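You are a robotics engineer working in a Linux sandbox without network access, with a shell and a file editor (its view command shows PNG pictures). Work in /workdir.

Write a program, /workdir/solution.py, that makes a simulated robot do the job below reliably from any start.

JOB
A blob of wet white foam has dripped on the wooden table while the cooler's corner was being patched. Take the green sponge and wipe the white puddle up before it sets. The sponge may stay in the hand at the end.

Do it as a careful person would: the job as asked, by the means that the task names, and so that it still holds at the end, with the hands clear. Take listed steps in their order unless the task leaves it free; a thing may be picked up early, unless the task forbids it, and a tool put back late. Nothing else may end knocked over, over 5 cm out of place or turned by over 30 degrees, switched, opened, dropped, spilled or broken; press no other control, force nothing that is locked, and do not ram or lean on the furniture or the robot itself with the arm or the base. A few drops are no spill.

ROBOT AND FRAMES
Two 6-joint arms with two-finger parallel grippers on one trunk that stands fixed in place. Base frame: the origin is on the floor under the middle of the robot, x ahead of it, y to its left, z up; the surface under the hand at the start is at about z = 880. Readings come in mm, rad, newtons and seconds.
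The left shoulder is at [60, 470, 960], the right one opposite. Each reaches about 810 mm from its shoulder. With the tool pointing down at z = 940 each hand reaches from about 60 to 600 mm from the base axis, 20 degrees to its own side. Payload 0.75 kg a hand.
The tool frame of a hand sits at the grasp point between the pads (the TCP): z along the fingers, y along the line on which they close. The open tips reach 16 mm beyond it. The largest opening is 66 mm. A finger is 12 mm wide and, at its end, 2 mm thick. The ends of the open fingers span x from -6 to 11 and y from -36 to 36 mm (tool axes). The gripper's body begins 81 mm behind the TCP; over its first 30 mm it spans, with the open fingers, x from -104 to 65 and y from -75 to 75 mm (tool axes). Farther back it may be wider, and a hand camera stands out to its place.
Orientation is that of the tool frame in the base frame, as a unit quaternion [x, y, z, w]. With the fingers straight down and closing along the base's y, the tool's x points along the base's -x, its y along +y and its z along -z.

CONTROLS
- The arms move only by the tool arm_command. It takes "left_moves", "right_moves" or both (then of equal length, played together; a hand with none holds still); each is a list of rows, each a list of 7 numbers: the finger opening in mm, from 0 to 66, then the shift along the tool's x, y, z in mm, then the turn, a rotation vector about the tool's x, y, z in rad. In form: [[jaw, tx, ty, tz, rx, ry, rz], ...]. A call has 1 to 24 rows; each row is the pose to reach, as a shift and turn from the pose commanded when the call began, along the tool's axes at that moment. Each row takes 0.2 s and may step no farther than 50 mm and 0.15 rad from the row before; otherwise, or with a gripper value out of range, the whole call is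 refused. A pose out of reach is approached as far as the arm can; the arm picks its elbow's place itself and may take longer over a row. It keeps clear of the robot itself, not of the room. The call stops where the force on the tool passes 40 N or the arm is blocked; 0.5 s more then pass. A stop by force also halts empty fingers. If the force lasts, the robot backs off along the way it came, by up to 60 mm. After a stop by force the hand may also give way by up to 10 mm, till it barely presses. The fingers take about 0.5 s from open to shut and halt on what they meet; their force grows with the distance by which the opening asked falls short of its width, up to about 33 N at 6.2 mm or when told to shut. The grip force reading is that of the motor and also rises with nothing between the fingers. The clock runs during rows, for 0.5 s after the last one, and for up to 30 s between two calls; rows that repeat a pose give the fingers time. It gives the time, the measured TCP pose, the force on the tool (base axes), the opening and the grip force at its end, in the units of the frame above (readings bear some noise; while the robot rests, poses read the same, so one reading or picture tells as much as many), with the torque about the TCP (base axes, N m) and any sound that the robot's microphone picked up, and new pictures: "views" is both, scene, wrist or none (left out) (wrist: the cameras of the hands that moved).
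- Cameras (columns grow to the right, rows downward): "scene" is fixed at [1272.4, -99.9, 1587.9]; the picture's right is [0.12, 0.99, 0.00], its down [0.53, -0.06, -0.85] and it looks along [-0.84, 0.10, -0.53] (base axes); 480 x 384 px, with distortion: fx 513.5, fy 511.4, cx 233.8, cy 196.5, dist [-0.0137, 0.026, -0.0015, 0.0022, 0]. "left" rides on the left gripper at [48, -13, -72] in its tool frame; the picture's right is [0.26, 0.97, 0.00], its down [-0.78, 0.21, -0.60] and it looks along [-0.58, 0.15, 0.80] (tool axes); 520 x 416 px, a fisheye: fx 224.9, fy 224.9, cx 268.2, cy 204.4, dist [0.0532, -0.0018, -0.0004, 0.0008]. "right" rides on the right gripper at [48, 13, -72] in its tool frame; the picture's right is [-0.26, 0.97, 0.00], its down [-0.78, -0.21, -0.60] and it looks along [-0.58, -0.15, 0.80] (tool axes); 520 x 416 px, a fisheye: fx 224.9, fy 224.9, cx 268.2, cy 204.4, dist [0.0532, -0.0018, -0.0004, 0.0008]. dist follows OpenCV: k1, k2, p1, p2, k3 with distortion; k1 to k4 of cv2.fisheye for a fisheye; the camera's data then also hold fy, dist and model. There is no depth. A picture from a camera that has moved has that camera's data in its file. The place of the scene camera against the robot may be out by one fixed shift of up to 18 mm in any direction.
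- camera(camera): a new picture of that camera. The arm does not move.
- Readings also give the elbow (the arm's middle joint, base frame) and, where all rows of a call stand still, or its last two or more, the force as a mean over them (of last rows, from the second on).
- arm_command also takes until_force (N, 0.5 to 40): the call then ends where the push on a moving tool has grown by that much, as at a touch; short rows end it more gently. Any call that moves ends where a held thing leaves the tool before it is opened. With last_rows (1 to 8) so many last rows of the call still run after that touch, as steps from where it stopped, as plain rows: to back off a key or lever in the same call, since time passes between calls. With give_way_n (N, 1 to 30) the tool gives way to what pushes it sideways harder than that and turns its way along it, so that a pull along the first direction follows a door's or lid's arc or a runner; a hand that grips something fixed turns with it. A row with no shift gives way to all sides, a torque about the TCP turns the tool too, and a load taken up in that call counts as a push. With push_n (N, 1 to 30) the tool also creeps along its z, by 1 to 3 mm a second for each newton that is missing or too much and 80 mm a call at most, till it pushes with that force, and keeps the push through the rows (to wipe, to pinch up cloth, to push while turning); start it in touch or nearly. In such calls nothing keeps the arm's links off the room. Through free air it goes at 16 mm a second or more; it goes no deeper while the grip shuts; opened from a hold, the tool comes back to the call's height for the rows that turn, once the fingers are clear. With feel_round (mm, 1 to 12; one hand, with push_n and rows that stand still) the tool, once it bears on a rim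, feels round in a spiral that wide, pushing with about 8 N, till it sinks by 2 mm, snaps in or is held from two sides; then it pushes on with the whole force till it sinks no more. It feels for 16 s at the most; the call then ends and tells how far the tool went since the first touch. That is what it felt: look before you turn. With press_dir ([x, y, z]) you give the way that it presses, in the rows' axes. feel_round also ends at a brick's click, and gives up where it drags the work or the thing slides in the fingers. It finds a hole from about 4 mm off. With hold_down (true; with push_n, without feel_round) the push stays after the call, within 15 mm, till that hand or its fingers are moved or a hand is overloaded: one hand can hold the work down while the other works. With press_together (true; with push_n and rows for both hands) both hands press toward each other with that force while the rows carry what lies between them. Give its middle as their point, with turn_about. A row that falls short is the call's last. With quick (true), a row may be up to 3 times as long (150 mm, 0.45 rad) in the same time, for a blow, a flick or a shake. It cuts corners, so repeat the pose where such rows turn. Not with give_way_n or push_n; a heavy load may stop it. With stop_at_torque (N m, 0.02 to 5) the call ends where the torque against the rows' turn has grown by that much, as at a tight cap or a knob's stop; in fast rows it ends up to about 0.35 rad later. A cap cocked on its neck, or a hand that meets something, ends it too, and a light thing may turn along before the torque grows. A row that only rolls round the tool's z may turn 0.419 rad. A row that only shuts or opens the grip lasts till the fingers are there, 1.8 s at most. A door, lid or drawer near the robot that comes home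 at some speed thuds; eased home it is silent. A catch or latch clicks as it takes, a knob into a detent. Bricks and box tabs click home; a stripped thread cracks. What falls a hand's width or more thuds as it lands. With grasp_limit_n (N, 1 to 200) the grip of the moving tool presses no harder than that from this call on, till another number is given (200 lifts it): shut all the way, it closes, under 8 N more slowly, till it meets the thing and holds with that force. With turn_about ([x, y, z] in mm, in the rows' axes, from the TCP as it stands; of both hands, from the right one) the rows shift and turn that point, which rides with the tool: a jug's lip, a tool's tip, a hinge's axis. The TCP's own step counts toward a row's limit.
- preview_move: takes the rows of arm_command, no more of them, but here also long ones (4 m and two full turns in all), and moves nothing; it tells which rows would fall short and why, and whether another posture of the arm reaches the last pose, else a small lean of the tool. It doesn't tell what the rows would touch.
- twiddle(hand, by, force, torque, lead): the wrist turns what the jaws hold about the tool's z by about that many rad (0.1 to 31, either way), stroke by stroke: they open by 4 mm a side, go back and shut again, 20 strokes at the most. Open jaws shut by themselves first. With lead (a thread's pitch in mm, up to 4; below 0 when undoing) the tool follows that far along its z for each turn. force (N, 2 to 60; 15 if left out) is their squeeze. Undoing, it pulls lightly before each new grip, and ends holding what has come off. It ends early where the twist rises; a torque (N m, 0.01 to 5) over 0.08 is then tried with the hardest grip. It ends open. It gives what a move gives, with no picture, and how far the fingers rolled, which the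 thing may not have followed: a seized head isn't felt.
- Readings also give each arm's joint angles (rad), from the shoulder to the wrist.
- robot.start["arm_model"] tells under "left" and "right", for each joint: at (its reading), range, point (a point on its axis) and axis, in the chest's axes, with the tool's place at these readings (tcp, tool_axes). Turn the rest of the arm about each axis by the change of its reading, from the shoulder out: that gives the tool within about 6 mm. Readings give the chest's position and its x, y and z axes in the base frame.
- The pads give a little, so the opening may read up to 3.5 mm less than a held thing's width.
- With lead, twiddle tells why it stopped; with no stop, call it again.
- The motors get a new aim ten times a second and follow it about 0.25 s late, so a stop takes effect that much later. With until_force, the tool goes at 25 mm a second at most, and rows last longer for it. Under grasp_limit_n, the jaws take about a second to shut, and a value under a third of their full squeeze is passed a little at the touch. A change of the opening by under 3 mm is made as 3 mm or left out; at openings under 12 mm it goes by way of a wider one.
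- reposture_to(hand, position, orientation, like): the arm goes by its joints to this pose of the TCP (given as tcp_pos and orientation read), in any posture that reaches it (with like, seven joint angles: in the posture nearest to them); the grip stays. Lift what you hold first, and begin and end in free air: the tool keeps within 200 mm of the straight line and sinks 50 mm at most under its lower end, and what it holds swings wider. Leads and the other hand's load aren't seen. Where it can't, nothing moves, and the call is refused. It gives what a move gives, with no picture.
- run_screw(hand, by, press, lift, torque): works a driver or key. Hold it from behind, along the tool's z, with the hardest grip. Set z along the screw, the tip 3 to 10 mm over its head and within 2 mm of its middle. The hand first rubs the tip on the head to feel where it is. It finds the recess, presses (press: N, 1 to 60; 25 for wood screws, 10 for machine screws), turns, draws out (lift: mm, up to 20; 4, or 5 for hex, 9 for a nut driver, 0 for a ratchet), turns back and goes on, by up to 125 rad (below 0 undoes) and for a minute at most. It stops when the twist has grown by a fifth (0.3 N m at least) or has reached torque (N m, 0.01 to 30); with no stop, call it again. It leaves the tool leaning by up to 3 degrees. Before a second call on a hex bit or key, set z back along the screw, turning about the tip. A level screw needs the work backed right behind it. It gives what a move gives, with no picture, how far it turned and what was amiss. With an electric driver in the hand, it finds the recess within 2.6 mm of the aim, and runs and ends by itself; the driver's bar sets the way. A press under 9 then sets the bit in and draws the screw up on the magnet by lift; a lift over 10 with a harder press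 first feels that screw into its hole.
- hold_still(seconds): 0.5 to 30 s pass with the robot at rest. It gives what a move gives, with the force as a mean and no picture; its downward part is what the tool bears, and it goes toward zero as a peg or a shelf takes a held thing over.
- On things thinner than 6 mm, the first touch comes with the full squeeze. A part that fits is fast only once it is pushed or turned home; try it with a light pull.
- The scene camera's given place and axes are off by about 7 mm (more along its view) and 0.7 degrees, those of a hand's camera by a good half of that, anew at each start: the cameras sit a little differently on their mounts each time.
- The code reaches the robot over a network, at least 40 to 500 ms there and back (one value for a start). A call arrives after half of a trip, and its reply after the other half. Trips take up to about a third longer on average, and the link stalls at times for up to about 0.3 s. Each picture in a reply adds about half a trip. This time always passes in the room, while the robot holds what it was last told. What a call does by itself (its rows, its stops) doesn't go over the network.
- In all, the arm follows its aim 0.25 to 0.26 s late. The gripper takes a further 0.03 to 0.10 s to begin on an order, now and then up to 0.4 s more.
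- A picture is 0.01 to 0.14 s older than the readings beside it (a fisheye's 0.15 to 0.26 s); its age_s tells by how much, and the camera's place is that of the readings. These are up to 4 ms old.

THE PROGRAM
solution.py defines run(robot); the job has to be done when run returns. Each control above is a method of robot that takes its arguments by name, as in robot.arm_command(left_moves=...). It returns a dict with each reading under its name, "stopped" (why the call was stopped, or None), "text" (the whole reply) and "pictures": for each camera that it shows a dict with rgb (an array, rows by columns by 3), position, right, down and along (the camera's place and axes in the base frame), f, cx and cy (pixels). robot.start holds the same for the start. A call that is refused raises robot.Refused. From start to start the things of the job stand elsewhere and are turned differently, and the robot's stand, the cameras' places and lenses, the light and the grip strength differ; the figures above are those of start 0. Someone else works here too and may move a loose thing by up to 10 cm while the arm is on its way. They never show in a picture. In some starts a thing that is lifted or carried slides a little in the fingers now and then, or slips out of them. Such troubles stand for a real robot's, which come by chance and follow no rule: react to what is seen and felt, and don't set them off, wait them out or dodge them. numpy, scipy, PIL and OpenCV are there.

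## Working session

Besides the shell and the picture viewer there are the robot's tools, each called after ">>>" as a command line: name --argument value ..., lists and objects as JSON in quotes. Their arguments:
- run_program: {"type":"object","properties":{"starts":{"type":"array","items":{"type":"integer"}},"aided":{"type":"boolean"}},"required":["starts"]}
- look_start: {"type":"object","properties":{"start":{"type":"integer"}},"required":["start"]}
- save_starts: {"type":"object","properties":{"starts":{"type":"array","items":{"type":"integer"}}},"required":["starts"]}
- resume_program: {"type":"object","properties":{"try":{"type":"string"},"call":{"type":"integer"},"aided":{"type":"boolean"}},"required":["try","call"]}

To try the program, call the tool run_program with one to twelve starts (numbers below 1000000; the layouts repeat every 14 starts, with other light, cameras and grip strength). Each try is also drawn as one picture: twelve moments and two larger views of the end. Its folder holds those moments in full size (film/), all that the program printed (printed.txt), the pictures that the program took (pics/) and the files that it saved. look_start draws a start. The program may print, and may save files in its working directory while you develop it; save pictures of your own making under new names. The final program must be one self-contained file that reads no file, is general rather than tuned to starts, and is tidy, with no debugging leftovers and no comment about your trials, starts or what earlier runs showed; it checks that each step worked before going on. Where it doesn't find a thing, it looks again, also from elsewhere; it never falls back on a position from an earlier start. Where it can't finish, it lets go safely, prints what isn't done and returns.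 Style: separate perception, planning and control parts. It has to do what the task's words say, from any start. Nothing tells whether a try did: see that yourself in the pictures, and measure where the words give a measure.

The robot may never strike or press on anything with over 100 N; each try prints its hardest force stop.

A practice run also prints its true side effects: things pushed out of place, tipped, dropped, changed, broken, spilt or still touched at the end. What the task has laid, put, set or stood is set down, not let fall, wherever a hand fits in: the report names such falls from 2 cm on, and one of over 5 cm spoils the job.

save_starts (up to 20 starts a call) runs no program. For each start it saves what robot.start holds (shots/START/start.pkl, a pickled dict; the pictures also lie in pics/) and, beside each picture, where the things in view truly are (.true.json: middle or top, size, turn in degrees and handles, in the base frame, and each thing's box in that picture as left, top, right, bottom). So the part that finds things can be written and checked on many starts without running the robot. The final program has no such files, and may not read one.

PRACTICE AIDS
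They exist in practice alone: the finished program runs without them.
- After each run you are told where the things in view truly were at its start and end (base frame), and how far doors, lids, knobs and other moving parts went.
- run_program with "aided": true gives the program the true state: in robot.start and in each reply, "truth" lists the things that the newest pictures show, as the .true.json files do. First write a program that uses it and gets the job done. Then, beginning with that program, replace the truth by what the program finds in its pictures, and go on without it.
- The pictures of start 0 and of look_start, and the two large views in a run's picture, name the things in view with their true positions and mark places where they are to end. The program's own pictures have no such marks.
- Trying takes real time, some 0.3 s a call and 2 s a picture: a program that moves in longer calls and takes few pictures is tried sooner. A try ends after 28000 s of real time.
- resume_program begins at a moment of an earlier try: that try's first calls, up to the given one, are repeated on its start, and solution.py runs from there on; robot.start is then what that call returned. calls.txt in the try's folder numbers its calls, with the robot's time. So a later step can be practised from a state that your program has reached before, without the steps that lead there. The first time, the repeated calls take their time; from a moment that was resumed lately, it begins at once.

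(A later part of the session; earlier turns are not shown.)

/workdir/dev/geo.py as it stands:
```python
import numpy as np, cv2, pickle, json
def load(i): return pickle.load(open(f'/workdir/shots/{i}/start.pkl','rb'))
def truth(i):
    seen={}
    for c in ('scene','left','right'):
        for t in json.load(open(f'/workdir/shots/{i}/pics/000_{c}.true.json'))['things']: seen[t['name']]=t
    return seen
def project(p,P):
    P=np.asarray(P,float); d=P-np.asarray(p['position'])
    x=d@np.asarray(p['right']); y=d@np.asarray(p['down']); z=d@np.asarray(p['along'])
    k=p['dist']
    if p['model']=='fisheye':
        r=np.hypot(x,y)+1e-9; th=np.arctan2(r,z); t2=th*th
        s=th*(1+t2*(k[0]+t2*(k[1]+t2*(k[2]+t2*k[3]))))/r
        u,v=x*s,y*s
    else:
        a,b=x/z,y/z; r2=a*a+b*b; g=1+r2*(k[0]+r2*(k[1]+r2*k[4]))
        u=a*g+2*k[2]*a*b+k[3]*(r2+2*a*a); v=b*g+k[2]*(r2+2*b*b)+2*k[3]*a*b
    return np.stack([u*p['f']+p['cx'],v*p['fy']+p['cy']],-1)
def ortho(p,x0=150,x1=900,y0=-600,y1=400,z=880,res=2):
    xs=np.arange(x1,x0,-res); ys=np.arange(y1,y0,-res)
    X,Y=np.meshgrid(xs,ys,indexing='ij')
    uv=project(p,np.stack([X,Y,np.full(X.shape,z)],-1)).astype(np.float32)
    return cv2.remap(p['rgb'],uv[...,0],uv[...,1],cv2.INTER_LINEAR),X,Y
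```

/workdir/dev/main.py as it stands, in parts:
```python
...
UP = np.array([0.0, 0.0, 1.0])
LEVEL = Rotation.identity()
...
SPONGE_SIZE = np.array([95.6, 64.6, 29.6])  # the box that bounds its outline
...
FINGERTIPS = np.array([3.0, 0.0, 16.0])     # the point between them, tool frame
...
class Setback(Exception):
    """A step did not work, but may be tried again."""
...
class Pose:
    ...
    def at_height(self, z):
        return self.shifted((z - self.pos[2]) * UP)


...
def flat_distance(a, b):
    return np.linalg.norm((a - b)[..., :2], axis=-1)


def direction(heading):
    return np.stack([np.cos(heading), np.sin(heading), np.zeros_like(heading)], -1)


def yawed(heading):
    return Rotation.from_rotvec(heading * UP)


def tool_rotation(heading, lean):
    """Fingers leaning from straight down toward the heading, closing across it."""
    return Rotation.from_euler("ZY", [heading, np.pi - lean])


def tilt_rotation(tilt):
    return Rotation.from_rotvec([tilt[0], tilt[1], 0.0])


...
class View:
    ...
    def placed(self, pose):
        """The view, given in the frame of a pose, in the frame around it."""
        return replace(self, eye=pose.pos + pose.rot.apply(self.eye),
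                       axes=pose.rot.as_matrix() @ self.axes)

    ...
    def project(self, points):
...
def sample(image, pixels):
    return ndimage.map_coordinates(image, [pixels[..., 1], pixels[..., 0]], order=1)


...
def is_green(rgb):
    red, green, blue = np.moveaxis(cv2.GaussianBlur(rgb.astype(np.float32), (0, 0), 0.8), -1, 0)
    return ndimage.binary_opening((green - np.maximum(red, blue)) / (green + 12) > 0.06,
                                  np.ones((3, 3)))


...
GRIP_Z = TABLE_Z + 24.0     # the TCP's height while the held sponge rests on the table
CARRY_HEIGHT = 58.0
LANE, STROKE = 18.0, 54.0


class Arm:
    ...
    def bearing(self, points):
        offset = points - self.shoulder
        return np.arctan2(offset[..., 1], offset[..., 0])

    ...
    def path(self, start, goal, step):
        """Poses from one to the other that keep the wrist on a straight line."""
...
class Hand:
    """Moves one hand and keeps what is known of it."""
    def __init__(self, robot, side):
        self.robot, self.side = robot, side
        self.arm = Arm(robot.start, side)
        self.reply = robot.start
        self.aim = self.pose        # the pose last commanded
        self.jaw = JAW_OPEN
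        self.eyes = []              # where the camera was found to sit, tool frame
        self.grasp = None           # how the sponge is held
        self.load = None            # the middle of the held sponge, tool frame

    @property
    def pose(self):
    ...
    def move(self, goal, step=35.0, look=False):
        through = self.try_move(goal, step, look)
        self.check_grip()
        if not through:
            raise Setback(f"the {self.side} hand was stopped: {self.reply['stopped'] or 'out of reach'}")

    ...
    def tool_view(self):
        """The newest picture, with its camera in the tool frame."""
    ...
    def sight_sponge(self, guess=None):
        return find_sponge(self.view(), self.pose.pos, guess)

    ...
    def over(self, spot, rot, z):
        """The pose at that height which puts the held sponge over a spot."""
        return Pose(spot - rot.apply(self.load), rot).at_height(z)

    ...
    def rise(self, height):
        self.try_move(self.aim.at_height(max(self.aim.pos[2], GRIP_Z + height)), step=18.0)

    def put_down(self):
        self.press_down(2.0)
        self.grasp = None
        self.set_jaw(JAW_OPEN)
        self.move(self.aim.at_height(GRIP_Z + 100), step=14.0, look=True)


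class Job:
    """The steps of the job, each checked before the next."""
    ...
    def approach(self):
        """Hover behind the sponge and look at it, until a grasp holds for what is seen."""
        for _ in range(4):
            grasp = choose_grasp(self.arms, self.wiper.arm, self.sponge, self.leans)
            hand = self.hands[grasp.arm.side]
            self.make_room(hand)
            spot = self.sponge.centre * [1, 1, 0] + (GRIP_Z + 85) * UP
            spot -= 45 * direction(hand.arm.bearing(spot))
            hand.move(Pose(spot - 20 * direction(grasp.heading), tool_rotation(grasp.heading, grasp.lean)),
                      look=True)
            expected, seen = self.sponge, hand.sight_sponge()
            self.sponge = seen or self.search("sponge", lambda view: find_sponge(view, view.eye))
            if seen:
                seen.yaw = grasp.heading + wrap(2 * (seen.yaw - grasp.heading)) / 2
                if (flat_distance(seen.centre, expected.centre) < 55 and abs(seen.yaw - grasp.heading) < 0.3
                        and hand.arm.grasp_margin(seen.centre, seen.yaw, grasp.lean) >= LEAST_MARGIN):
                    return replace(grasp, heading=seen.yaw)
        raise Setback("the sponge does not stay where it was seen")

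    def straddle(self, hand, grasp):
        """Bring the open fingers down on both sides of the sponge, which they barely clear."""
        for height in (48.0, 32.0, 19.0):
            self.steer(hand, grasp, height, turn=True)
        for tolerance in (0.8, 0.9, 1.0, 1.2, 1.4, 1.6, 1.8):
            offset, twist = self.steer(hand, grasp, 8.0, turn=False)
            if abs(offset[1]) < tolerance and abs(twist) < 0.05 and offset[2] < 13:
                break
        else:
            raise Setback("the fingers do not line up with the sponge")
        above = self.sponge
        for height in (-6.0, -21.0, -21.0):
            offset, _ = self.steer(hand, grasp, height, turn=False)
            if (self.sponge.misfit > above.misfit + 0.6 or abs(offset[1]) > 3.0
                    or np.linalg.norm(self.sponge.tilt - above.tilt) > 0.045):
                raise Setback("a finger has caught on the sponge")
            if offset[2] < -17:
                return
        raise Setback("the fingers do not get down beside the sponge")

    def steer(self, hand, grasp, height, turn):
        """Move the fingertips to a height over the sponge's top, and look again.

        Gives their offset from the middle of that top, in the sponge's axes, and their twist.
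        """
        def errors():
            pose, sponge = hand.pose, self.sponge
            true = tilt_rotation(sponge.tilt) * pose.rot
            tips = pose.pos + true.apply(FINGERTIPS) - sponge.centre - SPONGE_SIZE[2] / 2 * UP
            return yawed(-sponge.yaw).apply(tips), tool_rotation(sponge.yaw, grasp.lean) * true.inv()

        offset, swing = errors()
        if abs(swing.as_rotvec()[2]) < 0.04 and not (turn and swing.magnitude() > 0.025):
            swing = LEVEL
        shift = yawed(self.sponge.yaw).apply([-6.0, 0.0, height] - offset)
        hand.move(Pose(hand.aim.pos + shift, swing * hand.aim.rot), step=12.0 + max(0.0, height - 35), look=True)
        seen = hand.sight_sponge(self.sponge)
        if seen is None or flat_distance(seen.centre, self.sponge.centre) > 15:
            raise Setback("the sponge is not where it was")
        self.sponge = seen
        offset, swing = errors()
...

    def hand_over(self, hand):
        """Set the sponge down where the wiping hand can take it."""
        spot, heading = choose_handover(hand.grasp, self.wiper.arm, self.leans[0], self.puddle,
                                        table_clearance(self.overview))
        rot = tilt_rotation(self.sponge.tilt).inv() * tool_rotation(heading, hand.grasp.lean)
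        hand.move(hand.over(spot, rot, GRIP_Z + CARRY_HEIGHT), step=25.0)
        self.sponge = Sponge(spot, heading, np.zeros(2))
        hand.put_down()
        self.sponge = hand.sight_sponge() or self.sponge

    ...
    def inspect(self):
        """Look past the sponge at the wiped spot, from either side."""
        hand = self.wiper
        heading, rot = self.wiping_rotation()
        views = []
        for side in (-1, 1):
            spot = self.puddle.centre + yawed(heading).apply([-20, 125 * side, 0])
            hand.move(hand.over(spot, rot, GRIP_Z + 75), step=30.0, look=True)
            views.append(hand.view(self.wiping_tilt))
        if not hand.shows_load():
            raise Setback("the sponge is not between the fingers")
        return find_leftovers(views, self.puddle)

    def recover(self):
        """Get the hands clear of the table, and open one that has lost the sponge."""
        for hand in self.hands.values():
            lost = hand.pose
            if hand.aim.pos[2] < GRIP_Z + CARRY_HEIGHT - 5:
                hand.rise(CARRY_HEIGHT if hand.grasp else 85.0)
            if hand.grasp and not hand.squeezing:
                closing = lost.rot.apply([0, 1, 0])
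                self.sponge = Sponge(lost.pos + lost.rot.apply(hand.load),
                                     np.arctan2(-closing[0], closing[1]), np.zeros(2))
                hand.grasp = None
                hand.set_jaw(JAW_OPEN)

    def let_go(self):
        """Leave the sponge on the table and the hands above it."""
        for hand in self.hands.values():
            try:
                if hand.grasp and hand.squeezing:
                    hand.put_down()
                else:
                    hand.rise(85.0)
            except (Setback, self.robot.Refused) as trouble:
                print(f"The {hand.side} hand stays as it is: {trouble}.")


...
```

View /workdir/pics/m.png

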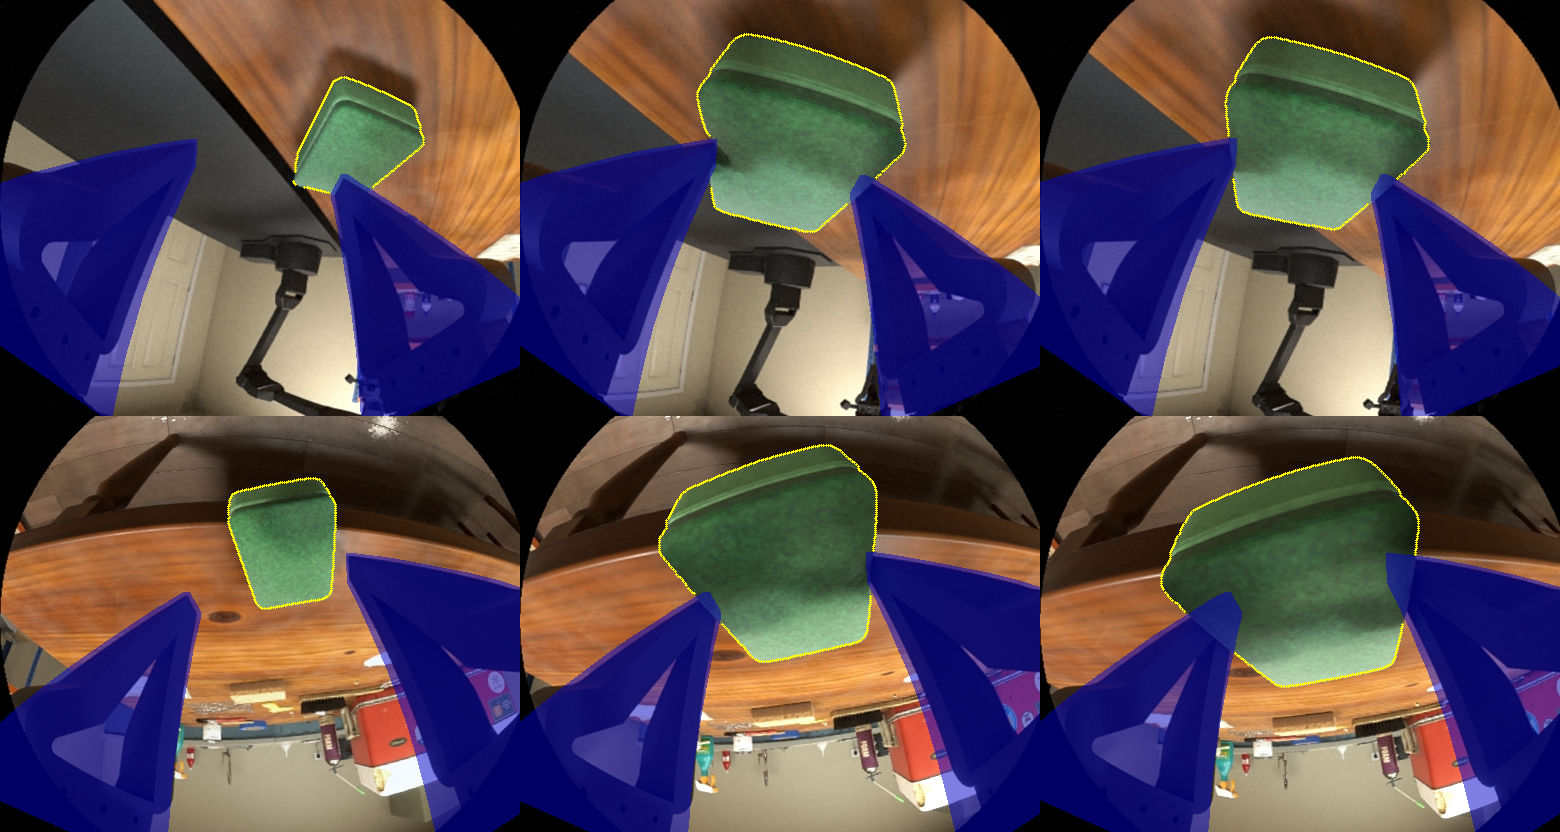

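```bash
cd /workdir/dev && python3 - <<'EOF'
s=open('main.py').read()
s=s.replace('''            spot = self.sponge.centre * [1, 1, 0] + (GRIP_Z + 85) * UP
            spot -= 45 * direction(hand.arm.bearing(spot))
            hand.move(Pose(spot - 20 * direction(grasp.heading), tool_rotation(grasp.heading, grasp.lean)),
                      look=True)
''','''            spot = self.sponge.centre - 35 * direction(grasp.heading)
            spot -= 22 * direction(hand.arm.bearing(spot))
            hand.move(Pose(spot, tool_rotation(grasp.heading, grasp.lean)).at_height(GRIP_Z + HOVER_HEIGHT),
                      look=True)
''')
s=s.replace("CARRY_HEIGHT = 58.0","CARRY_HEIGHT, HOVER_HEIGHT = 58.0, 90.0")
old=s[s.index("    def straddle(self, hand, grasp):"):s.index("    def hand_over(self, hand):")]
new='''    def straddle(self, hand, grasp):
        """Bring the open fingers down on both sides of the sponge, which they barely clear."""
        for height in (48.0, 32.0, 19.0):
            self.steer(hand, grasp, height, turn=True)
        for tolerance in (0.6, 0.7, 0.8, 1.0, 1.2, 1.5, 1.8):
            offset, twist = self.steer(hand, grasp, 8.0)
            if abs(offset[1]) < tolerance and abs(twist) < 0.05 and offset[2] < 13:
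                break
        else:
            raise Setback("the fingers do not line up with the sponge")
        above = self.sponge
        try:
            for height in (-6.0, -21.0, -21.0):
                offset, _ = self.steer(hand, grasp, height)
                if (self.sponge.misfit > above.misfit + 0.6 or abs(offset[1]) > 3.0
                        or np.linalg.norm(self.sponge.tilt - above.tilt) > 0.045):
                    raise Setback("a finger has caught on the sponge")
                if offset[2] < -17:
                    return
            raise Setback("the fingers do not get down beside the sponge")
        except Setback:
            self.sponge = above
            hand.catches += 1
            raise

    def steer(self, hand, grasp, height, turn=False):
        """Move the fingertips to a height over their place on the sponge, and look again.

        Gives their offset from that place on its top, in the sponge's axes, and their twist.
        """
        place = [-6.0, SIDESTEPS[hand.catches % len(SIDESTEPS)], SPONGE_SIZE[2] / 2]

        def errors():
            pose, sponge = hand.pose, self.sponge
            true = tilt_rotation(sponge.tilt) * pose.rot
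            tips = yawed(-sponge.yaw).apply(pose.pos + true.apply(FINGERTIPS) - sponge.centre)
            return tips - place, tool_rotation(sponge.yaw, grasp.lean) * true.inv()

        offset, swing = errors()
        if abs(swing.as_rotvec()[2]) < 0.04 and not (turn and swing.magnitude() > 0.025):
            swing = LEVEL
        shift = yawed(self.sponge.yaw).apply(height * UP - offset)
        hand.move(Pose(hand.aim.pos + shift, swing * hand.aim.rot), step=max(12.0, height / 2), look=True)
        seen = hand.sight_sponge(self.sponge)
        if seen is None or flat_distance(seen.centre, self.sponge.centre) > 15:
            raise Setback("the sponge has moved or is out of shape")
        self.sponge = seen
        offset, swing = errors()
        return offset, swing.as_rotvec()[2]

'''
s=s.replace(old,new)
s=s.replace('''LANE, STROKE = 18.0, 54.0
''','''LANE, STROKE = 18.0, 54.0
SIDESTEPS = (0.0, 0.0, 0.7, -0.7, 1.3, -1.3)    # of the aim, each time a finger catches
''')
s=s.replace('''        self.load = None            # the middle of the held sponge, tool frame
''','''        self.load = None            # the middle of the held sponge, tool frame
        self.catches = 0            # how often a finger has caught on the sponge
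''')
s=s.replace("self.move(self.aim.at_height(GRIP_Z + 100), step=14.0, look=True)","self.move(self.aim.at_height(GRIP_Z + HOVER_HEIGHT + 10), step=14.0, look=True)")
s=s.replace("else 85.0)","else HOVER_HEIGHT)").replace("hand.rise(85.0)","hand.rise(HOVER_HEIGHT)")
open('main.py','w').write(s)
EOF
cat > delay.py <<'EOF'
_w=Job.wipe
def _wd(self,*a):
    if not hasattr(self,'waited'):
        self.waited=1
        for _ in range(10): self.robot.hold_still(seconds=30)
        self.inspect()
    _w(self,*a)
Job.wipe=_wd
EOF
cat main.py hook.py delay.py > ../solution.py
```

```text
(no output)
```

>>> run_program --starts '[9]' --aided true

```text
start 9: the program ran to its end; ended at 377 s after 48 calls; force stops 0; side effects: none; picture: runs/011_start9/film.png
truly, at the start (base frame, mm): sponge middle [365.0, -42.0, 896.0]; sanding block middle [650.0, -200.0, 895.0], turned -80.0 degrees
truly, at the end (base frame, mm): sponge middle [614.0, 162.0, 977.0]; hanging loop middle [734.0, 187.0, 883.0]; cooler latch middle [705.0, 362.0, 944.0], turned to -0.0 degrees (shut 0.0, open 90.0); sanding block middle [650.0, -200.0, 895.0], turned -80.0 degrees; steel-belted cooler middle [881.0, 414.0, 1052.0], turned -74.0 degrees; cooler lid middle [883.0, 415.0, 895.0], turned to -0.0 degrees (shut 0.0, open 100.0); cotton rag middle [661.0, -450.0, 881.0], its own corners [[590.0, -350.0, 881.0], [577.0, -537.0, 882.0], [727.0, -542.0, 888.0], [737.0, -360.0, 883.0]], 95% lying open
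truly, parts that move: cooler latch turns from 0 (shut) to 90 (open) degrees: -0 at the start, -0 to -0 on the way, -0 at the end; drain end carrying handle turns from 0 (shut) to 168 (open) degrees: -0 at the start, -0 to -0 on the way, -0 at the end; cooler lid turns from 0 (shut) to 100 (open) degrees: -0 at the start, -0 to -0 on the way, -0 at the end
The puddle is wiped up; the sponge is still in the hand.
calls 37 t 376.6
```

```bash
cd /workdir; grep -E "leftovers|puddle \[" runs/011_start9/trace.txt; python3 -c "
import cv2,glob,numpy as np
f=sorted(glob.glob('/workdir/runs/011_start9/pics/*left.png'))[-4:]
g=sorted(glob.glob('/workdir/runs/011_start9/left_*.png'))
rows=[np.hstack([cv2.imread(x) for x in f[2*k:2*k+2]]+[cv2.resize(cv2.imread(g[k]),(832,416),interpolation=cv2.INTER_CUBIC)]) for k in (0,1)]
cv2.imwrite('/workdir/pics/m.png',np.vstack(rows))"
```

```text
     puddle [array([553.7,  57.2, 880. ]), array([551.3,  53.8, 880. ])] -> [550.3  51.9 880. ] [-1.5  1.1]
     leftovers 6016 [551.2  54.7 880. ]
     leftovers 0 
```

View /workdir/pics/m.png

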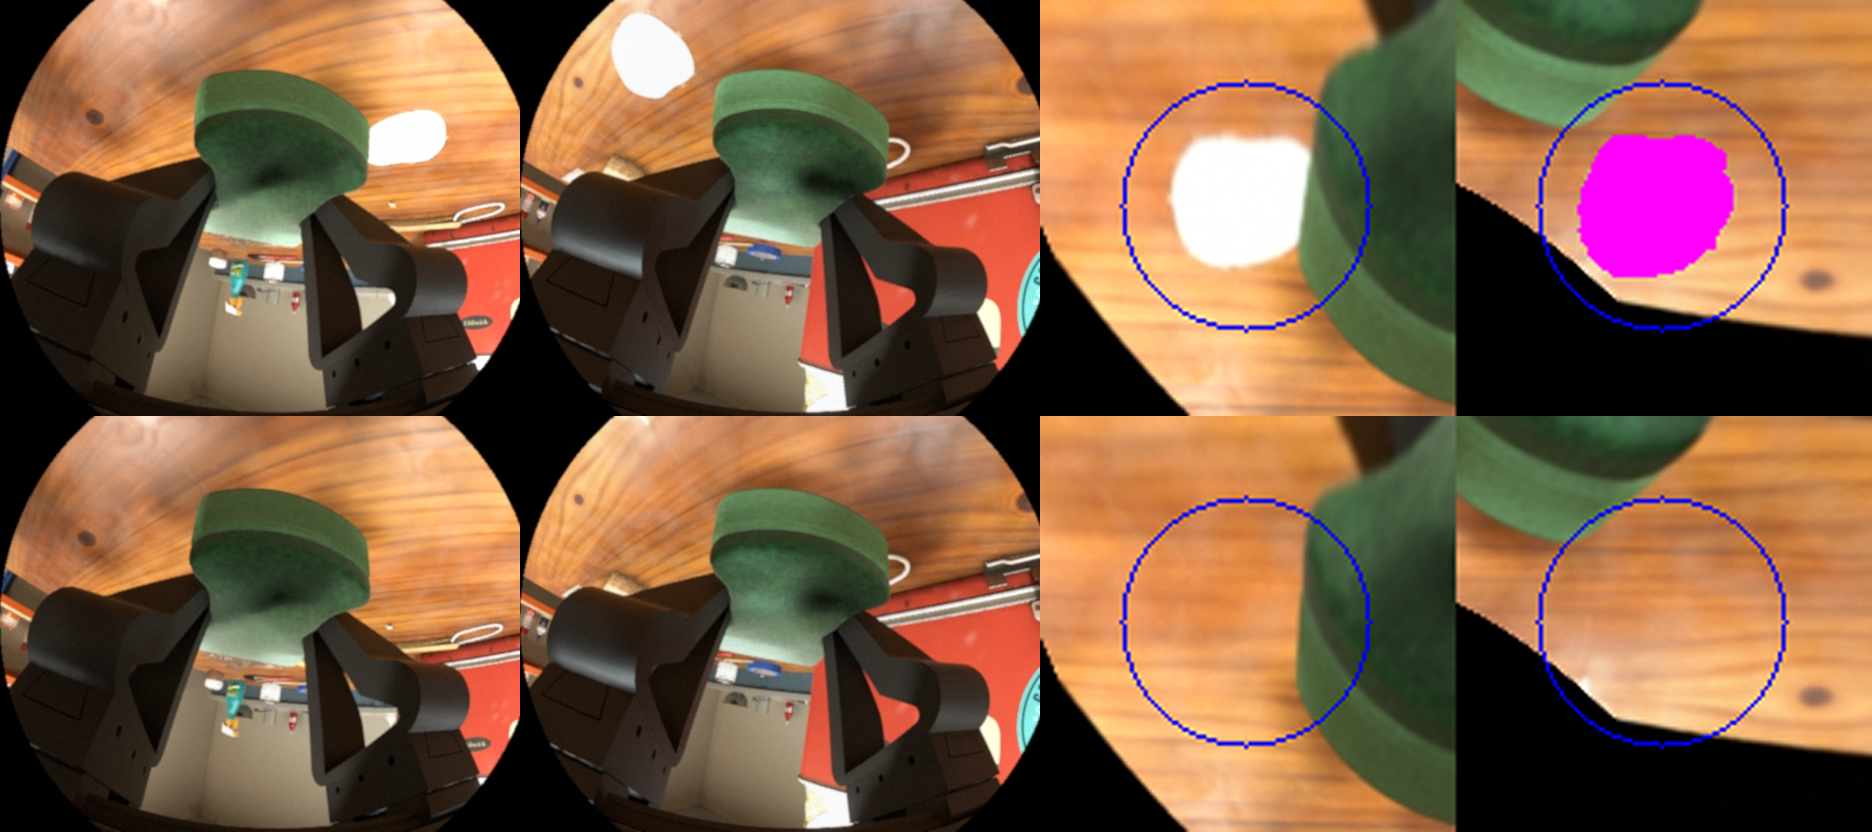

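```bash
cd /workdir/dev && cat > t6.py <<'EOF'
import sys,pickle; sys.path.insert(0,'/workdir/dev')
from main import *
from geo import load
class Rb: pass
g=np.mgrid[-70:71:7,-70:71:7].reshape(2,-1).T; g=g[np.hypot(*g.T)<70]; P=np.c_[g,np.full(len(g),880.)]
cases=[]
for run,side,lean in (('011_start9','left',30),('010_start3','left',35),('010_start6','right',40)):
    r=pickle.load(open(f'/workdir/runs/{run}/log.pkl','rb'))[-1]
    rb=Rb(); rb.start=load(0); h=Hand(rb,side); h.reply=r; h.eyes=list(r['eyes']); v=h.tool_view()
    free=ndimage.binary_erosion(~is_green(v.rgb)&(v.rgb.max(-1)>75),iterations=4).astype(float)
    for H in (60,75):
      for sg in (-1,1):
        res=[]
        for u in range(-80,41,10):
            for w in (110,125,140,155):
                vv=v.placed(Pose(np.array([u-13,w*sg,GRIP_Z+H]),tool_rotation(0.,np.radians(lean))))
                res.append((round(sample(free,vv.project(P)).mean(),2),u,w))
        print(side,lean,'H',H,'sg',sg,[max(x for x in res if x[2]==w) for w in (110,125,140,155)],[x[0] for x in res if x[2]==140])
EOF
python3 t6.py | sed 's/np.float64//g; s/[()]//g'
```

```text
left 30 H 60 sg -1 [0.86, 20, 110, 0.86, 20, 125, 0.88, 10, 140, 0.9, -10, 155] [0.62, 0.67, 0.72, 0.76, 0.78, 0.8, 0.82, 0.84, 0.87, 0.88, 0.84, 0.77, 0.7]
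left 30 H 60 sg 1 [0.93, -20, 110, 1.0, -40, 125, 1.0, -50, 140, 1.0, -60, 155] [0.98, 1.0, 1.0, 1.0, 0.98, 0.95, 0.89, 0.82, 0.75, 0.66, 0.58, 0.5, 0.4]
left 30 H 75 sg -1 [0.91, 20, 110, 0.93, 20, 125, 0.92, 10, 140, 0.9, 10, 155] [0.62, 0.65, 0.69, 0.72, 0.75, 0.8, 0.82, 0.87, 0.89, 0.92, 0.91, 0.86, 0.81]
left 30 H 75 sg 1 [0.93, -30, 110, 0.98, -30, 125, 1.0, -50, 140, 1.0, -60, 155] [1.0, 1.0, 1.0, 1.0, 0.99, 0.96, 0.9, 0.82, 0.74, 0.67, 0.56, 0.49, 0.38]
left 35 H 60 sg -1 [0.7, 20, 110, 0.66, 20, 125, 0.64, 0, 140, 0.66, -10, 155] [0.45, 0.49, 0.51, 0.53, 0.56, 0.58, 0.6, 0.62, 0.64, 0.63, 0.61, 0.56, 0.53]
left 35 H 60 sg 1 [0.97, -30, 110, 1.0, -50, 125, 1.0, -60, 140, 1.0, -70, 155] [1.0, 1.0, 1.0, 0.99, 0.97, 0.92, 0.86, 0.79, 0.7, 0.63, 0.52, 0.45, 0.37]
left 35 H 75 sg -1 [0.78, 20, 110, 0.78, 10, 125, 0.75, 10, 140, 0.68, 10, 155] [0.38, 0.42, 0.45, 0.48, 0.52, 0.56, 0.62, 0.68, 0.74, 0.75, 0.72, 0.67, 0.6]
left 35 H 75 sg 1 [0.97, -40, 110, 1.0, -40, 125, 1.0, -50, 140, 1.0, -60, 155] [1.0, 1.0, 1.0, 1.0, 0.97, 0.92, 0.85, 0.78, 0.69, 0.61, 0.5, 0.43, 0.34]
right 40 H 60 sg -1 [0.94, -40, 110, 0.99, -50, 125, 1.0, -60, 140, 1.0, -70, 155] [1.0, 1.0, 1.0, 0.98, 0.93, 0.88, 0.8, 0.73, 0.65, 0.56, 0.49, 0.39, 0.32]
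right 40 H 60 sg 1 [0.92, 10, 110, 0.95, 0, 125, 0.98, 0, 140, 1.0, -10, 155] [0.72, 0.77, 0.8, 0.85, 0.88, 0.92, 0.95, 0.98, 0.98, 0.93, 0.86, 0.79, 0.71]
right 40 H 75 sg -1 [0.95, -40, 110, 0.99, -50, 125, 1.0, -60, 140, 1.0, -70, 155] [1.0, 1.0, 1.0, 0.98, 0.93, 0.86, 0.79, 0.72, 0.62, 0.54, 0.44, 0.37, 0.28]
right 40 H 75 sg 1 [0.95, 10, 110, 0.97, 0, 125, 0.98, 0, 140, 1.0, -10, 155] [0.7, 0.76, 0.8, 0.85, 0.89, 0.92, 0.96, 0.98, 0.98, 0.93, 0.87, 0.78, 0.7]
```

```bash
cd /workdir/dev && python3 - <<'EOF'
s=open('main.py').read()
s=s.replace('''        for side in (-1, 1):
            spot = self.puddle.centre + yawed(heading).apply([-20, 125 * side, 0])
            hand.move(hand.over(spot, rot, GRIP_Z + 75), step=30.0, look=True)
''','''        outward = np.sign(hand.arm.shoulder[1])
        for ahead, aside in ((-50, 135), (-5, -135)):
            spot = self.puddle.centre + yawed(heading).apply([ahead, outward * aside, 0])
            hand.move(hand.over(spot, rot, GRIP_Z + CARRY_HEIGHT), step=30.0, look=True)
''')
open('main.py','w').write(s)
EOF
cat main.py hook.py > ../solution.py
cat > summ.py <<'EOF'
import sys,glob,pickle,re,numpy as np
from scipy.spatial.transform import Rotation as R
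np.set_printoptions(precision=0,suppress=True,linewidth=200)
for d in sorted(glob.glob('/workdir/runs/%s_*'%sys.argv[1]),key=lambda d:int(d.split('start')[1])):
    L=pickle.load(open(d+'/log.pkl','rb')); T=open(d+'/trace.txt').read()
    # in-hand drift of the sponge (aided runs only)
    drift=[];ref=None; first=None; moved=0
    for r in L:
        s=r['side']; t=[x for x in r.get('truth',[]) if x['name']=='sponge']
        if not t: continue
        c=np.array(t[0]['centre'])
        if first is None: first=c
        if not drift and ref is None and 'straddle' in r['tag']: moved=max(moved,np.linalg.norm(c-first))
        if r[s+'_grip_force']>2:
            q=R.from_quat(r[s+'_orientation']).inv().apply(c-r[s+'_tcp_pos'])
            if ref is None: ref=q; drift.append(0)
            if 'wipe' not in r['tag']: drift[-1]=max(drift[-1],np.linalg.norm(q-ref))
        else: ref=None
    pud=re.findall(r'-> \[(.*?)\] \[(.*?)\]',T); lo=re.findall(r'leftovers (\d+)',T)
    gf=[r[r['side']+'_grip_force'] for r in L if r['tag'].endswith('wipe')]
    print(d.split('/')[-1],'t%.0f'%L[-1]['time_s'],''.join(sorted(set(r['side'][0] for r in L if 'straddle' in r['tag']))),'puddle',[' '.join(p[0].split()[:2]) for p in pud],'left',lo,'drift',np.array(drift),'moved %.0f'%moved,'steers',T.count('offset'),'stops',T.count('STOP'),'gf %.1f-%.1f'%(min(gf,default=0),max(gf,default=0)),'|',' '.join(l[14:60].strip() for l in open(d+'/printed.txt') if 'Trying' in l), 'NOT DONE' if 'Not done' in open(d+'/printed.txt').read() else '')
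EOF
cat > sheet.py <<'EOF'
import sys,glob,cv2,numpy as np
ims=[]
for d in sorted(glob.glob('/workdir/runs/%s_*'%sys.argv[1]),key=lambda d:int(d.split('start')[1])):
    g=sorted(glob.glob(d+'/left_*.png'))
    im=cv2.resize(cv2.imread(g[-1]),(480,240),interpolation=cv2.INTER_CUBIC) if g else np.zeros((240,480,3),np.uint8)
    cv2.putText(im,d.split('_')[-1],(5,18),0,0.6,(0,255,255),2); ims.append(im)
while len(ims)%3: ims.append(np.zeros_like(ims[0]))
cv2.imwrite('/workdir/pics/m.png',np.vstack([np.hstack(ims[i:i+3]) for i in range(0,len(ims),3)]))
EOF
```

```text
(no output)
```

>>> run_program --starts '[1,2,8,10,11,12,13,14,15,16]' --aided true

```text
start 1: the program ran to its end; ended at 77 s after 39 calls; force stops 0; side effects: sponge was laid on the spill, not wiped over it; picture: runs/012_start1/film.png
truly, at the start (base frame, mm): sponge middle [381.0, -150.0, 896.0]; sanding block middle [700.0, -200.0, 895.0], turned -80.0 degrees
truly, at the end (base frame, mm): sponge middle [404.0, -475.0, 1024.0]; cotton rag middle [711.0, -450.0, 881.0], its own corners [[640.0, -350.0, 881.0], [627.0, -537.0, 882.0], [777.0, -542.0, 888.0], [787.0, -360.0, 883.0]], 95% lying open; sanding block middle [700.0, -200.0, 895.0], turned -80.0 degrees
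truly, parts that move: cooler latch turns from 0 (shut) to 90 (open) degrees: -0 at the start, -0 to -0 on the way, -0 at the end; drain end carrying handle turns from 0 (shut) to 168 (open) degrees: -0 at the start, -0 to -0 on the way, -0 at the end
Not done: the puddle is not known to be wiped up, because the sponge is nowhere to be seen.
calls 36 t 77.0

start 2: the program ran to its end; ended at 106 s after 57 calls; force stops 0; side effects: none; picture: runs/012_start2/film.png
truly, at the start (base frame, mm): sponge middle [441.0, -196.0, 896.0]; sanding block middle [650.0, -200.0, 895.0], turned -80.0 degrees
truly, at the end (base frame, mm): sponge middle [463.0, -43.0, 955.0]; sanding block middle [650.0, -200.0, 895.0], turned -80.0 degrees; bench brush middle [758.0, 35.0, 903.0], turned -86.0 degrees; hanging loop middle [734.0, 187.0, 883.0]; cotton rag middle [661.0, -450.0, 881.0], its own corners [[590.0, -350.0, 881.0], [577.0, -537.0, 882.0], [727.0, -542.0, 888.0], [737.0, -360.0, 883.0]], 95% lying open; plastic spreader middle [864.0, -138.0, 884.0], turned 28.0 degrees
truly, parts that move: cooler latch turns from 0 (shut) to 90 (open) degrees: -0 at the start, -0 to -0 on the way, -0 at the end; drain end carrying handle turns from 0 (shut) to 168 (open) degrees: -0 at the start, -0 to -0 on the way, -0 at the end; cooler lid turns from 0 (shut) to 100 (open) degrees: -0 at the start, -0 to -0 on the way, -0 at the end
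The puddle is wiped up; the sponge is still in the hand.
calls 57 t 105.4

start 8: the program ran to its end; ended at 122 s after 88 calls; force stops 0; side effects: sponge was laid on the spill, not wiped over it; picture: runs/012_start8/film.png
truly, at the start (base frame, mm): sponge middle [369.0, -49.0, 896.0]; sanding block middle [650.0, -250.0, 895.0], turned -80.0 degrees; cooler latch middle [705.0, 312.0, 944.0], turned to -0.0 degrees (shut 0.0, open 90.0)
truly, at the end (base frame, mm): sponge middle [369.0, -49.0, 896.0]; sanding block middle [650.0, -250.0, 895.0], turned -80.0 degrees; bench brush middle [758.0, -15.0, 903.0], turned -86.0 degrees; hanging loop middle [734.0, 137.0, 883.0]; cooler latch middle [705.0, 312.0, 944.0], turned to -0.0 degrees (shut 0.0, open 90.0)
truly, parts that move: cooler latch turns from 0 (shut) to 90 (open) degrees: -0 at the start, -0 to -0 on the way, -0 at the end; drain end carrying handle turns from 0 (shut) to 168 (open) degrees: -0 at the start, -0 to -0 on the way, -0 at the end
Trying again: the sponge does not stay where it was seen.
Trying again: the sponge does not stay where it was seen.
Trying again: the sponge does not stay where it was seen.
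Trying again: the sponge does not stay where it was seen.
Trying again: the sponge does not stay where it was seen.
Trying again: the sponge has moved or is out of shape.
Trying again: the sponge has moved or is out of shape.
Trying again: the sponge has moved or is out of shape.
Trying again: the sponge has moved or is out of shape.
Trying again: the sponge has moved or is out of shape.
Trying again: the sponge has moved or is out of shape.
Trying again: the sponge has moved or is out of shape.
Trying again: the sponge has moved or is out of shape.
Trying again: the sponge has moved or is out of shape.
Trying again: the sponge has moved or is out of shape.
Not done: the puddle is not known to be wiped up, because too many setbacks.
calls 67 t 122.2

start 10: the program ran to its end; ended at 180 s after 122 calls; force stops 0; side effects: none; picture: runs/012_start10/film.png
truly, at the start (base frame, mm): sponge middle [486.0, -186.0, 896.0]
truly, at the end (base frame, mm): sponge middle [406.0, 89.0, 952.0]; crumb of old foam middle [625.0, -10.0, 883.0], turned 30.0 degrees; hanging loop middle [684.0, 137.0, 883.0]; bench brush middle [708.0, -15.0, 903.0], turned -86.0 degrees; cooler latch middle [654.0, 312.0, 944.0], turned to -0.0 degrees (shut 0.0, open 90.0); sanding block middle [600.0, -250.0, 895.0], turned -80.0 degrees
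truly, parts that move: cooler latch turns from 0 (shut) to 90 (open) degrees: -0 at the start, -0 to -0 on the way, -0 at the end; drain end carrying handle turns from 0 (shut) to 168 (open) degrees: -0 at the start, -0 to -0 on the way, -0 at the end
Trying again: a finger has caught on the sponge.
Trying again: a finger has caught on the sponge.
Trying again: the sponge has moved or is out of shape.
Trying again: a finger has caught on the sponge.
Trying again: the sponge has moved or is out of shape.
Trying again: a finger has caught on the sponge.
Trying again: a finger has caught on the sponge.
Trying again: the strokes are stopped again and again.
The puddle is wiped up; the sponge is still in the hand.
calls 122 t 180.0

start 11: the program ran to its end; ended at 201 s after 131 calls; force stops 0; side effects: sponge was laid on the spill, not wiped over it; picture: runs/012_start11/film.png
truly, at the start (base frame, mm): sponge middle [534.0, -96.0, 896.0]; sanding block middle [650.0, -200.0, 895.0], turned -80.0 degrees; crumb of old foam middle [675.0, 40.0, 883.0], turned 30.0 degrees
truly, at the end (base frame, mm): sponge middle [540.0, -99.0, 973.0]; sanding block middle [650.0, -200.0, 895.0], turned -80.0 degrees; crumb of old foam middle [675.0, 40.0, 883.0], turned 30.0 degrees; bench brush middle [758.0, 35.0, 903.0], turned -86.0 degrees; plastic spreader middle [864.0, -138.0, 884.0], turned 28.0 degrees; clear zip bag middle [828.0, -295.0, 882.0]; hanging loop middle [734.0, 187.0, 883.0]; cooler latch middle [705.0, 362.0, 944.0], turned to -0.0 degrees (shut 0.0, open 90.0)
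truly, parts that move: cooler latch turns from 0 (shut) to 90 (open) degrees: -0 at the start, -0 to -0 on the way, -0 at the end; drain end carrying handle turns from 0 (shut) to 168 (open) degrees: -0 at the start, -0 to -0 on the way, -0 at the end
Trying again: the sponge has moved or is out of shape.
Trying again: the sponge has moved or is out of shape.
Trying again: the sponge has moved or is out of shape.
Trying again: the sponge has moved or is out of shape.
Trying again: the sponge has moved or is out of shape.
Trying again: the sponge has moved or is out of shape.
Trying again: the sponge has moved or is out of shape.
Trying again: the sponge has moved or is out of shape.
Trying again: the sponge has moved or is out of shape.
Trying again: the sponge has moved or is out of shape.
Trying again: the sponge has moved or is out of shape.
Trying again: a finger has caught on the sponge.
Trying again: the sponge has moved or is out of shape.
Trying again: the sponge has moved or is out of shape.
Not done: the puddle is not known to be wiped up, because too many setbacks.
calls 131 t 201.2

start 12: the program ran to its end; ended at 132 s after 74 calls; force stops 0; side effects: sponge was laid on the spill, not wiped over it; picture: runs/012_start12/film.png
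truly, at the start (base frame, mm): sponge middle [387.0, -265.0, 896.0]; sanding block middle [650.0, -250.0, 895.0], turned -80.0 degrees; cotton rag middle [661.0, -500.0, 881.0], its own corners [[590.0, -400.0, 881.0], [577.0, -587.0, 882.0], [727.0, -592.0, 888.0], [737.0, -410.0, 883.0]], 95% lying open
truly, at the end (base frame, mm): sponge middle [387.0, -265.0, 896.0]; sanding block middle [650.0, -250.0, 895.0], turned -80.0 degrees; cotton rag middle [661.0, -500.0, 881.0], its own corners [[590.0, -400.0, 881.0], [577.0, -587.0, 882.0], [727.0, -592.0, 888.0], [737.0, -410.0, 883.0]], 95% lying open; cooler latch middle [704.0, 312.0, 944.0], turned to -0.0 degrees (shut 0.0, open 90.0)
truly, parts that move: cooler latch turns from 0 (shut) to 90 (open) degrees: -0 at the start, -0 to -0 on the way, -0 at the end; drain end carrying handle turns from 0 (shut) to 168 (open) degrees: -0 at the start, -0 to -0 on the way, -0 at the end
Trying again: the sponge has moved or is out of shape.
Trying again: the sponge has moved or is out of shape.
Trying again: the sponge has moved or is out of shape.
Trying again: the sponge has moved or is out of shape.
Trying again: the sponge has moved or is out of shape.
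Trying again: the sponge has moved or is out of shape.
Trying again: the sponge has moved or is out of shape.
Trying again: the sponge has moved or is out of shape.
Trying again: the sponge has moved or is out of shape.
Trying again: the sponge has moved or is out of shape.
Trying again: the sponge has moved or is out of shape.
Trying again: the sponge has moved or is out of shape.
Trying again: the sponge has moved or is out of shape.
Trying again: the sponge has moved or is out of shape.
Trying again: the sponge has moved or is out of shape.
Not done: the puddle is not known to be wiped up, because too many setbacks.
calls 74 t 131.6

start 13: the program ran to its end; ended at 163 s after 113 calls; force stops 0; side effects: sponge was laid on the spill, not wiped over it; picture: runs/012_start13/film.png
truly, at the start (base frame, mm): sponge middle [355.0, -84.0, 896.0]; sanding block middle [650.0, -250.0, 895.0], turned -80.0 degrees
truly, at the end (base frame, mm): sponge middle [391.0, -71.0, 896.0]; sanding block middle [650.0, -250.0, 895.0], turned -80.0 degrees; bench brush middle [758.0, -15.0, 903.0], turned -86.0 degrees; hanging loop middle [734.0, 137.0, 883.0]; cooler latch middle [704.0, 312.0, 944.0], turned to -0.0 degrees (shut 0.0, open 90.0)
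truly, parts that move: cooler latch turns from 0 (shut) to 90 (open) degrees: -0 at the start, -0 to -0 on the way, -0 at the end
Trying again: the sponge has moved or is out of shape.
Trying again: the sponge has moved or is out of shape.
Trying again: the sponge has moved or is out of shape.
Trying again: the sponge has moved or is out of shape.
Trying again: the sponge has moved or is out of shape.
Trying again: the sponge has moved or is out of shape.
Trying again: the sponge has moved or is out of shape.
Trying again: the sponge has moved or is out of shape.
Trying again: the sponge has moved or is out of shape.
Trying again: the sponge has moved or is out of shape.
Trying again: the sponge has moved or is out of shape.
Trying again: the sponge has moved or is out of shape.
Trying again: the sponge has moved or is out of shape.
Not done: the puddle is not known to be wiped up, because too many setbacks.
calls 112 t 163.4

start 14: the program ran to its end; ended at 179 s after 105 calls; force stops 0; side effects: none; picture: runs/012_start14/film.png
truly, at the start (base frame, mm): sponge middle [389.0, -62.0, 896.0]; crumb of old foam middle [725.0, 90.0, 883.0], turned 30.0 degrees
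truly, at the end (base frame, mm): sponge middle [522.0, -5.0, 956.0]; crumb of old foam middle [725.0, 90.0, 883.0], turned 30.0 degrees; sanding block middle [700.0, -150.0, 895.0], turned -80.0 degrees; bench brush middle [808.0, 85.0, 903.0], turned -86.0 degrees; hanging loop middle [784.0, 237.0, 883.0]; plastic spreader middle [914.0, -88.0, 884.0], turned 28.0 degrees
truly, parts that move: cooler latch turns from 0 (shut) to 90 (open) degrees: -0 at the start, -0 to -0 on the way, -0 at the end; drain end carrying handle turns from 0 (shut) to 168 (open) degrees: -0 at the start, -0 to -0 on the way, -0 at the end; cooler lid turns from 0 (shut) to 100 (open) degrees: -0 at the start, -0 to -0 on the way, -0 at the end
Trying again: the sponge has moved or is out of shape.
Trying again: the sponge has moved or is out of shape.
Trying again: a finger has caught on the sponge.
Trying again: the sponge has moved or is out of shape.
Trying again: the sponge has moved or is out of shape.
Trying again: a finger has caught on the sponge.
The puddle is wiped up; the sponge is still in the hand.
calls 105 t 178.8

start 15: the program ran to its end; ended at 83 s after 40 calls; force stops 0; side effects: sponge was laid on the spill, not wiped over it; picture: runs/012_start15/film.png
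truly, at the start (base frame, mm): sponge middle [381.0, -150.0, 896.0]; sanding block middle [700.0, -200.0, 895.0], turned -80.0 degrees
truly, at the end (base frame, mm): sponge middle [404.0, -475.0, 1028.0]; cotton rag middle [711.0, -450.0, 881.0], its own corners [[640.0, -350.0, 881.0], [627.0, -537.0, 882.0], [777.0, -542.0, 888.0], [787.0, -360.0, 883.0]], 95% lying open; sanding block middle [700.0, -200.0, 895.0], turned -80.0 degrees
truly, parts that move: cooler latch turns from 0 (shut) to 90 (open) degrees: -0 at the start, -0 to -0 on the way, -0 at the end; drain end carrying handle turns from 0 (shut) to 168 (open) degrees: -0 at the start, -0 to -0 on the way, -0 at the end
Not done: the puddle is not known to be wiped up, because the sponge is nowhere to be seen.
calls 37 t 82.4

start 16: the program ran to its end; ended at 117 s after 70 calls; force stops 0; side effects: none; picture: runs/012_start16/film.png
truly, at the start (base frame, mm): sponge middle [441.0, -196.0, 896.0]; sanding block middle [650.0, -200.0, 895.0], turned -80.0 degrees
truly, at the end (base frame, mm): sponge middle [461.0, -41.0, 956.0]; sanding block middle [650.0, -200.0, 895.0], turned -80.0 degrees; bench brush middle [758.0, 35.0, 903.0], turned -86.0 degrees; hanging loop middle [734.0, 187.0, 883.0]; cotton rag middle [661.0, -450.0, 881.0], its own corners [[590.0, -350.0, 881.0], [577.0, -537.0, 882.0], [727.0, -542.0, 888.0], [737.0, -360.0, 883.0]], 95% lying open; plastic spreader middle [864.0, -138.0, 884.0], turned 28.0 degrees
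truly, parts that move: cooler latch turns from 0 (shut) to 90 (open) degrees: -0 at the start, -0 to -0 on the way, -0 at the end; drain end carrying handle turns from 0 (shut) to 168 (open) degrees: -0 at the start, -0 to -0 on the way, -0 at the end; cooler lid turns from 0 (shut) to 100 (open) degrees: -0 at the start, -0 to -0 on the way, -0 at the end
Trying again: the sponge has moved or is out of shape.
Trying again: a finger has caught on the sponge.
Trying again: the left hand was stopped: stopped in row 5 (left hand): the held thing left the tool; the commanded pose is now the measured one.
The puddle is wiped up; the sponge is still in the hand.
calls 70 t 116.8
```

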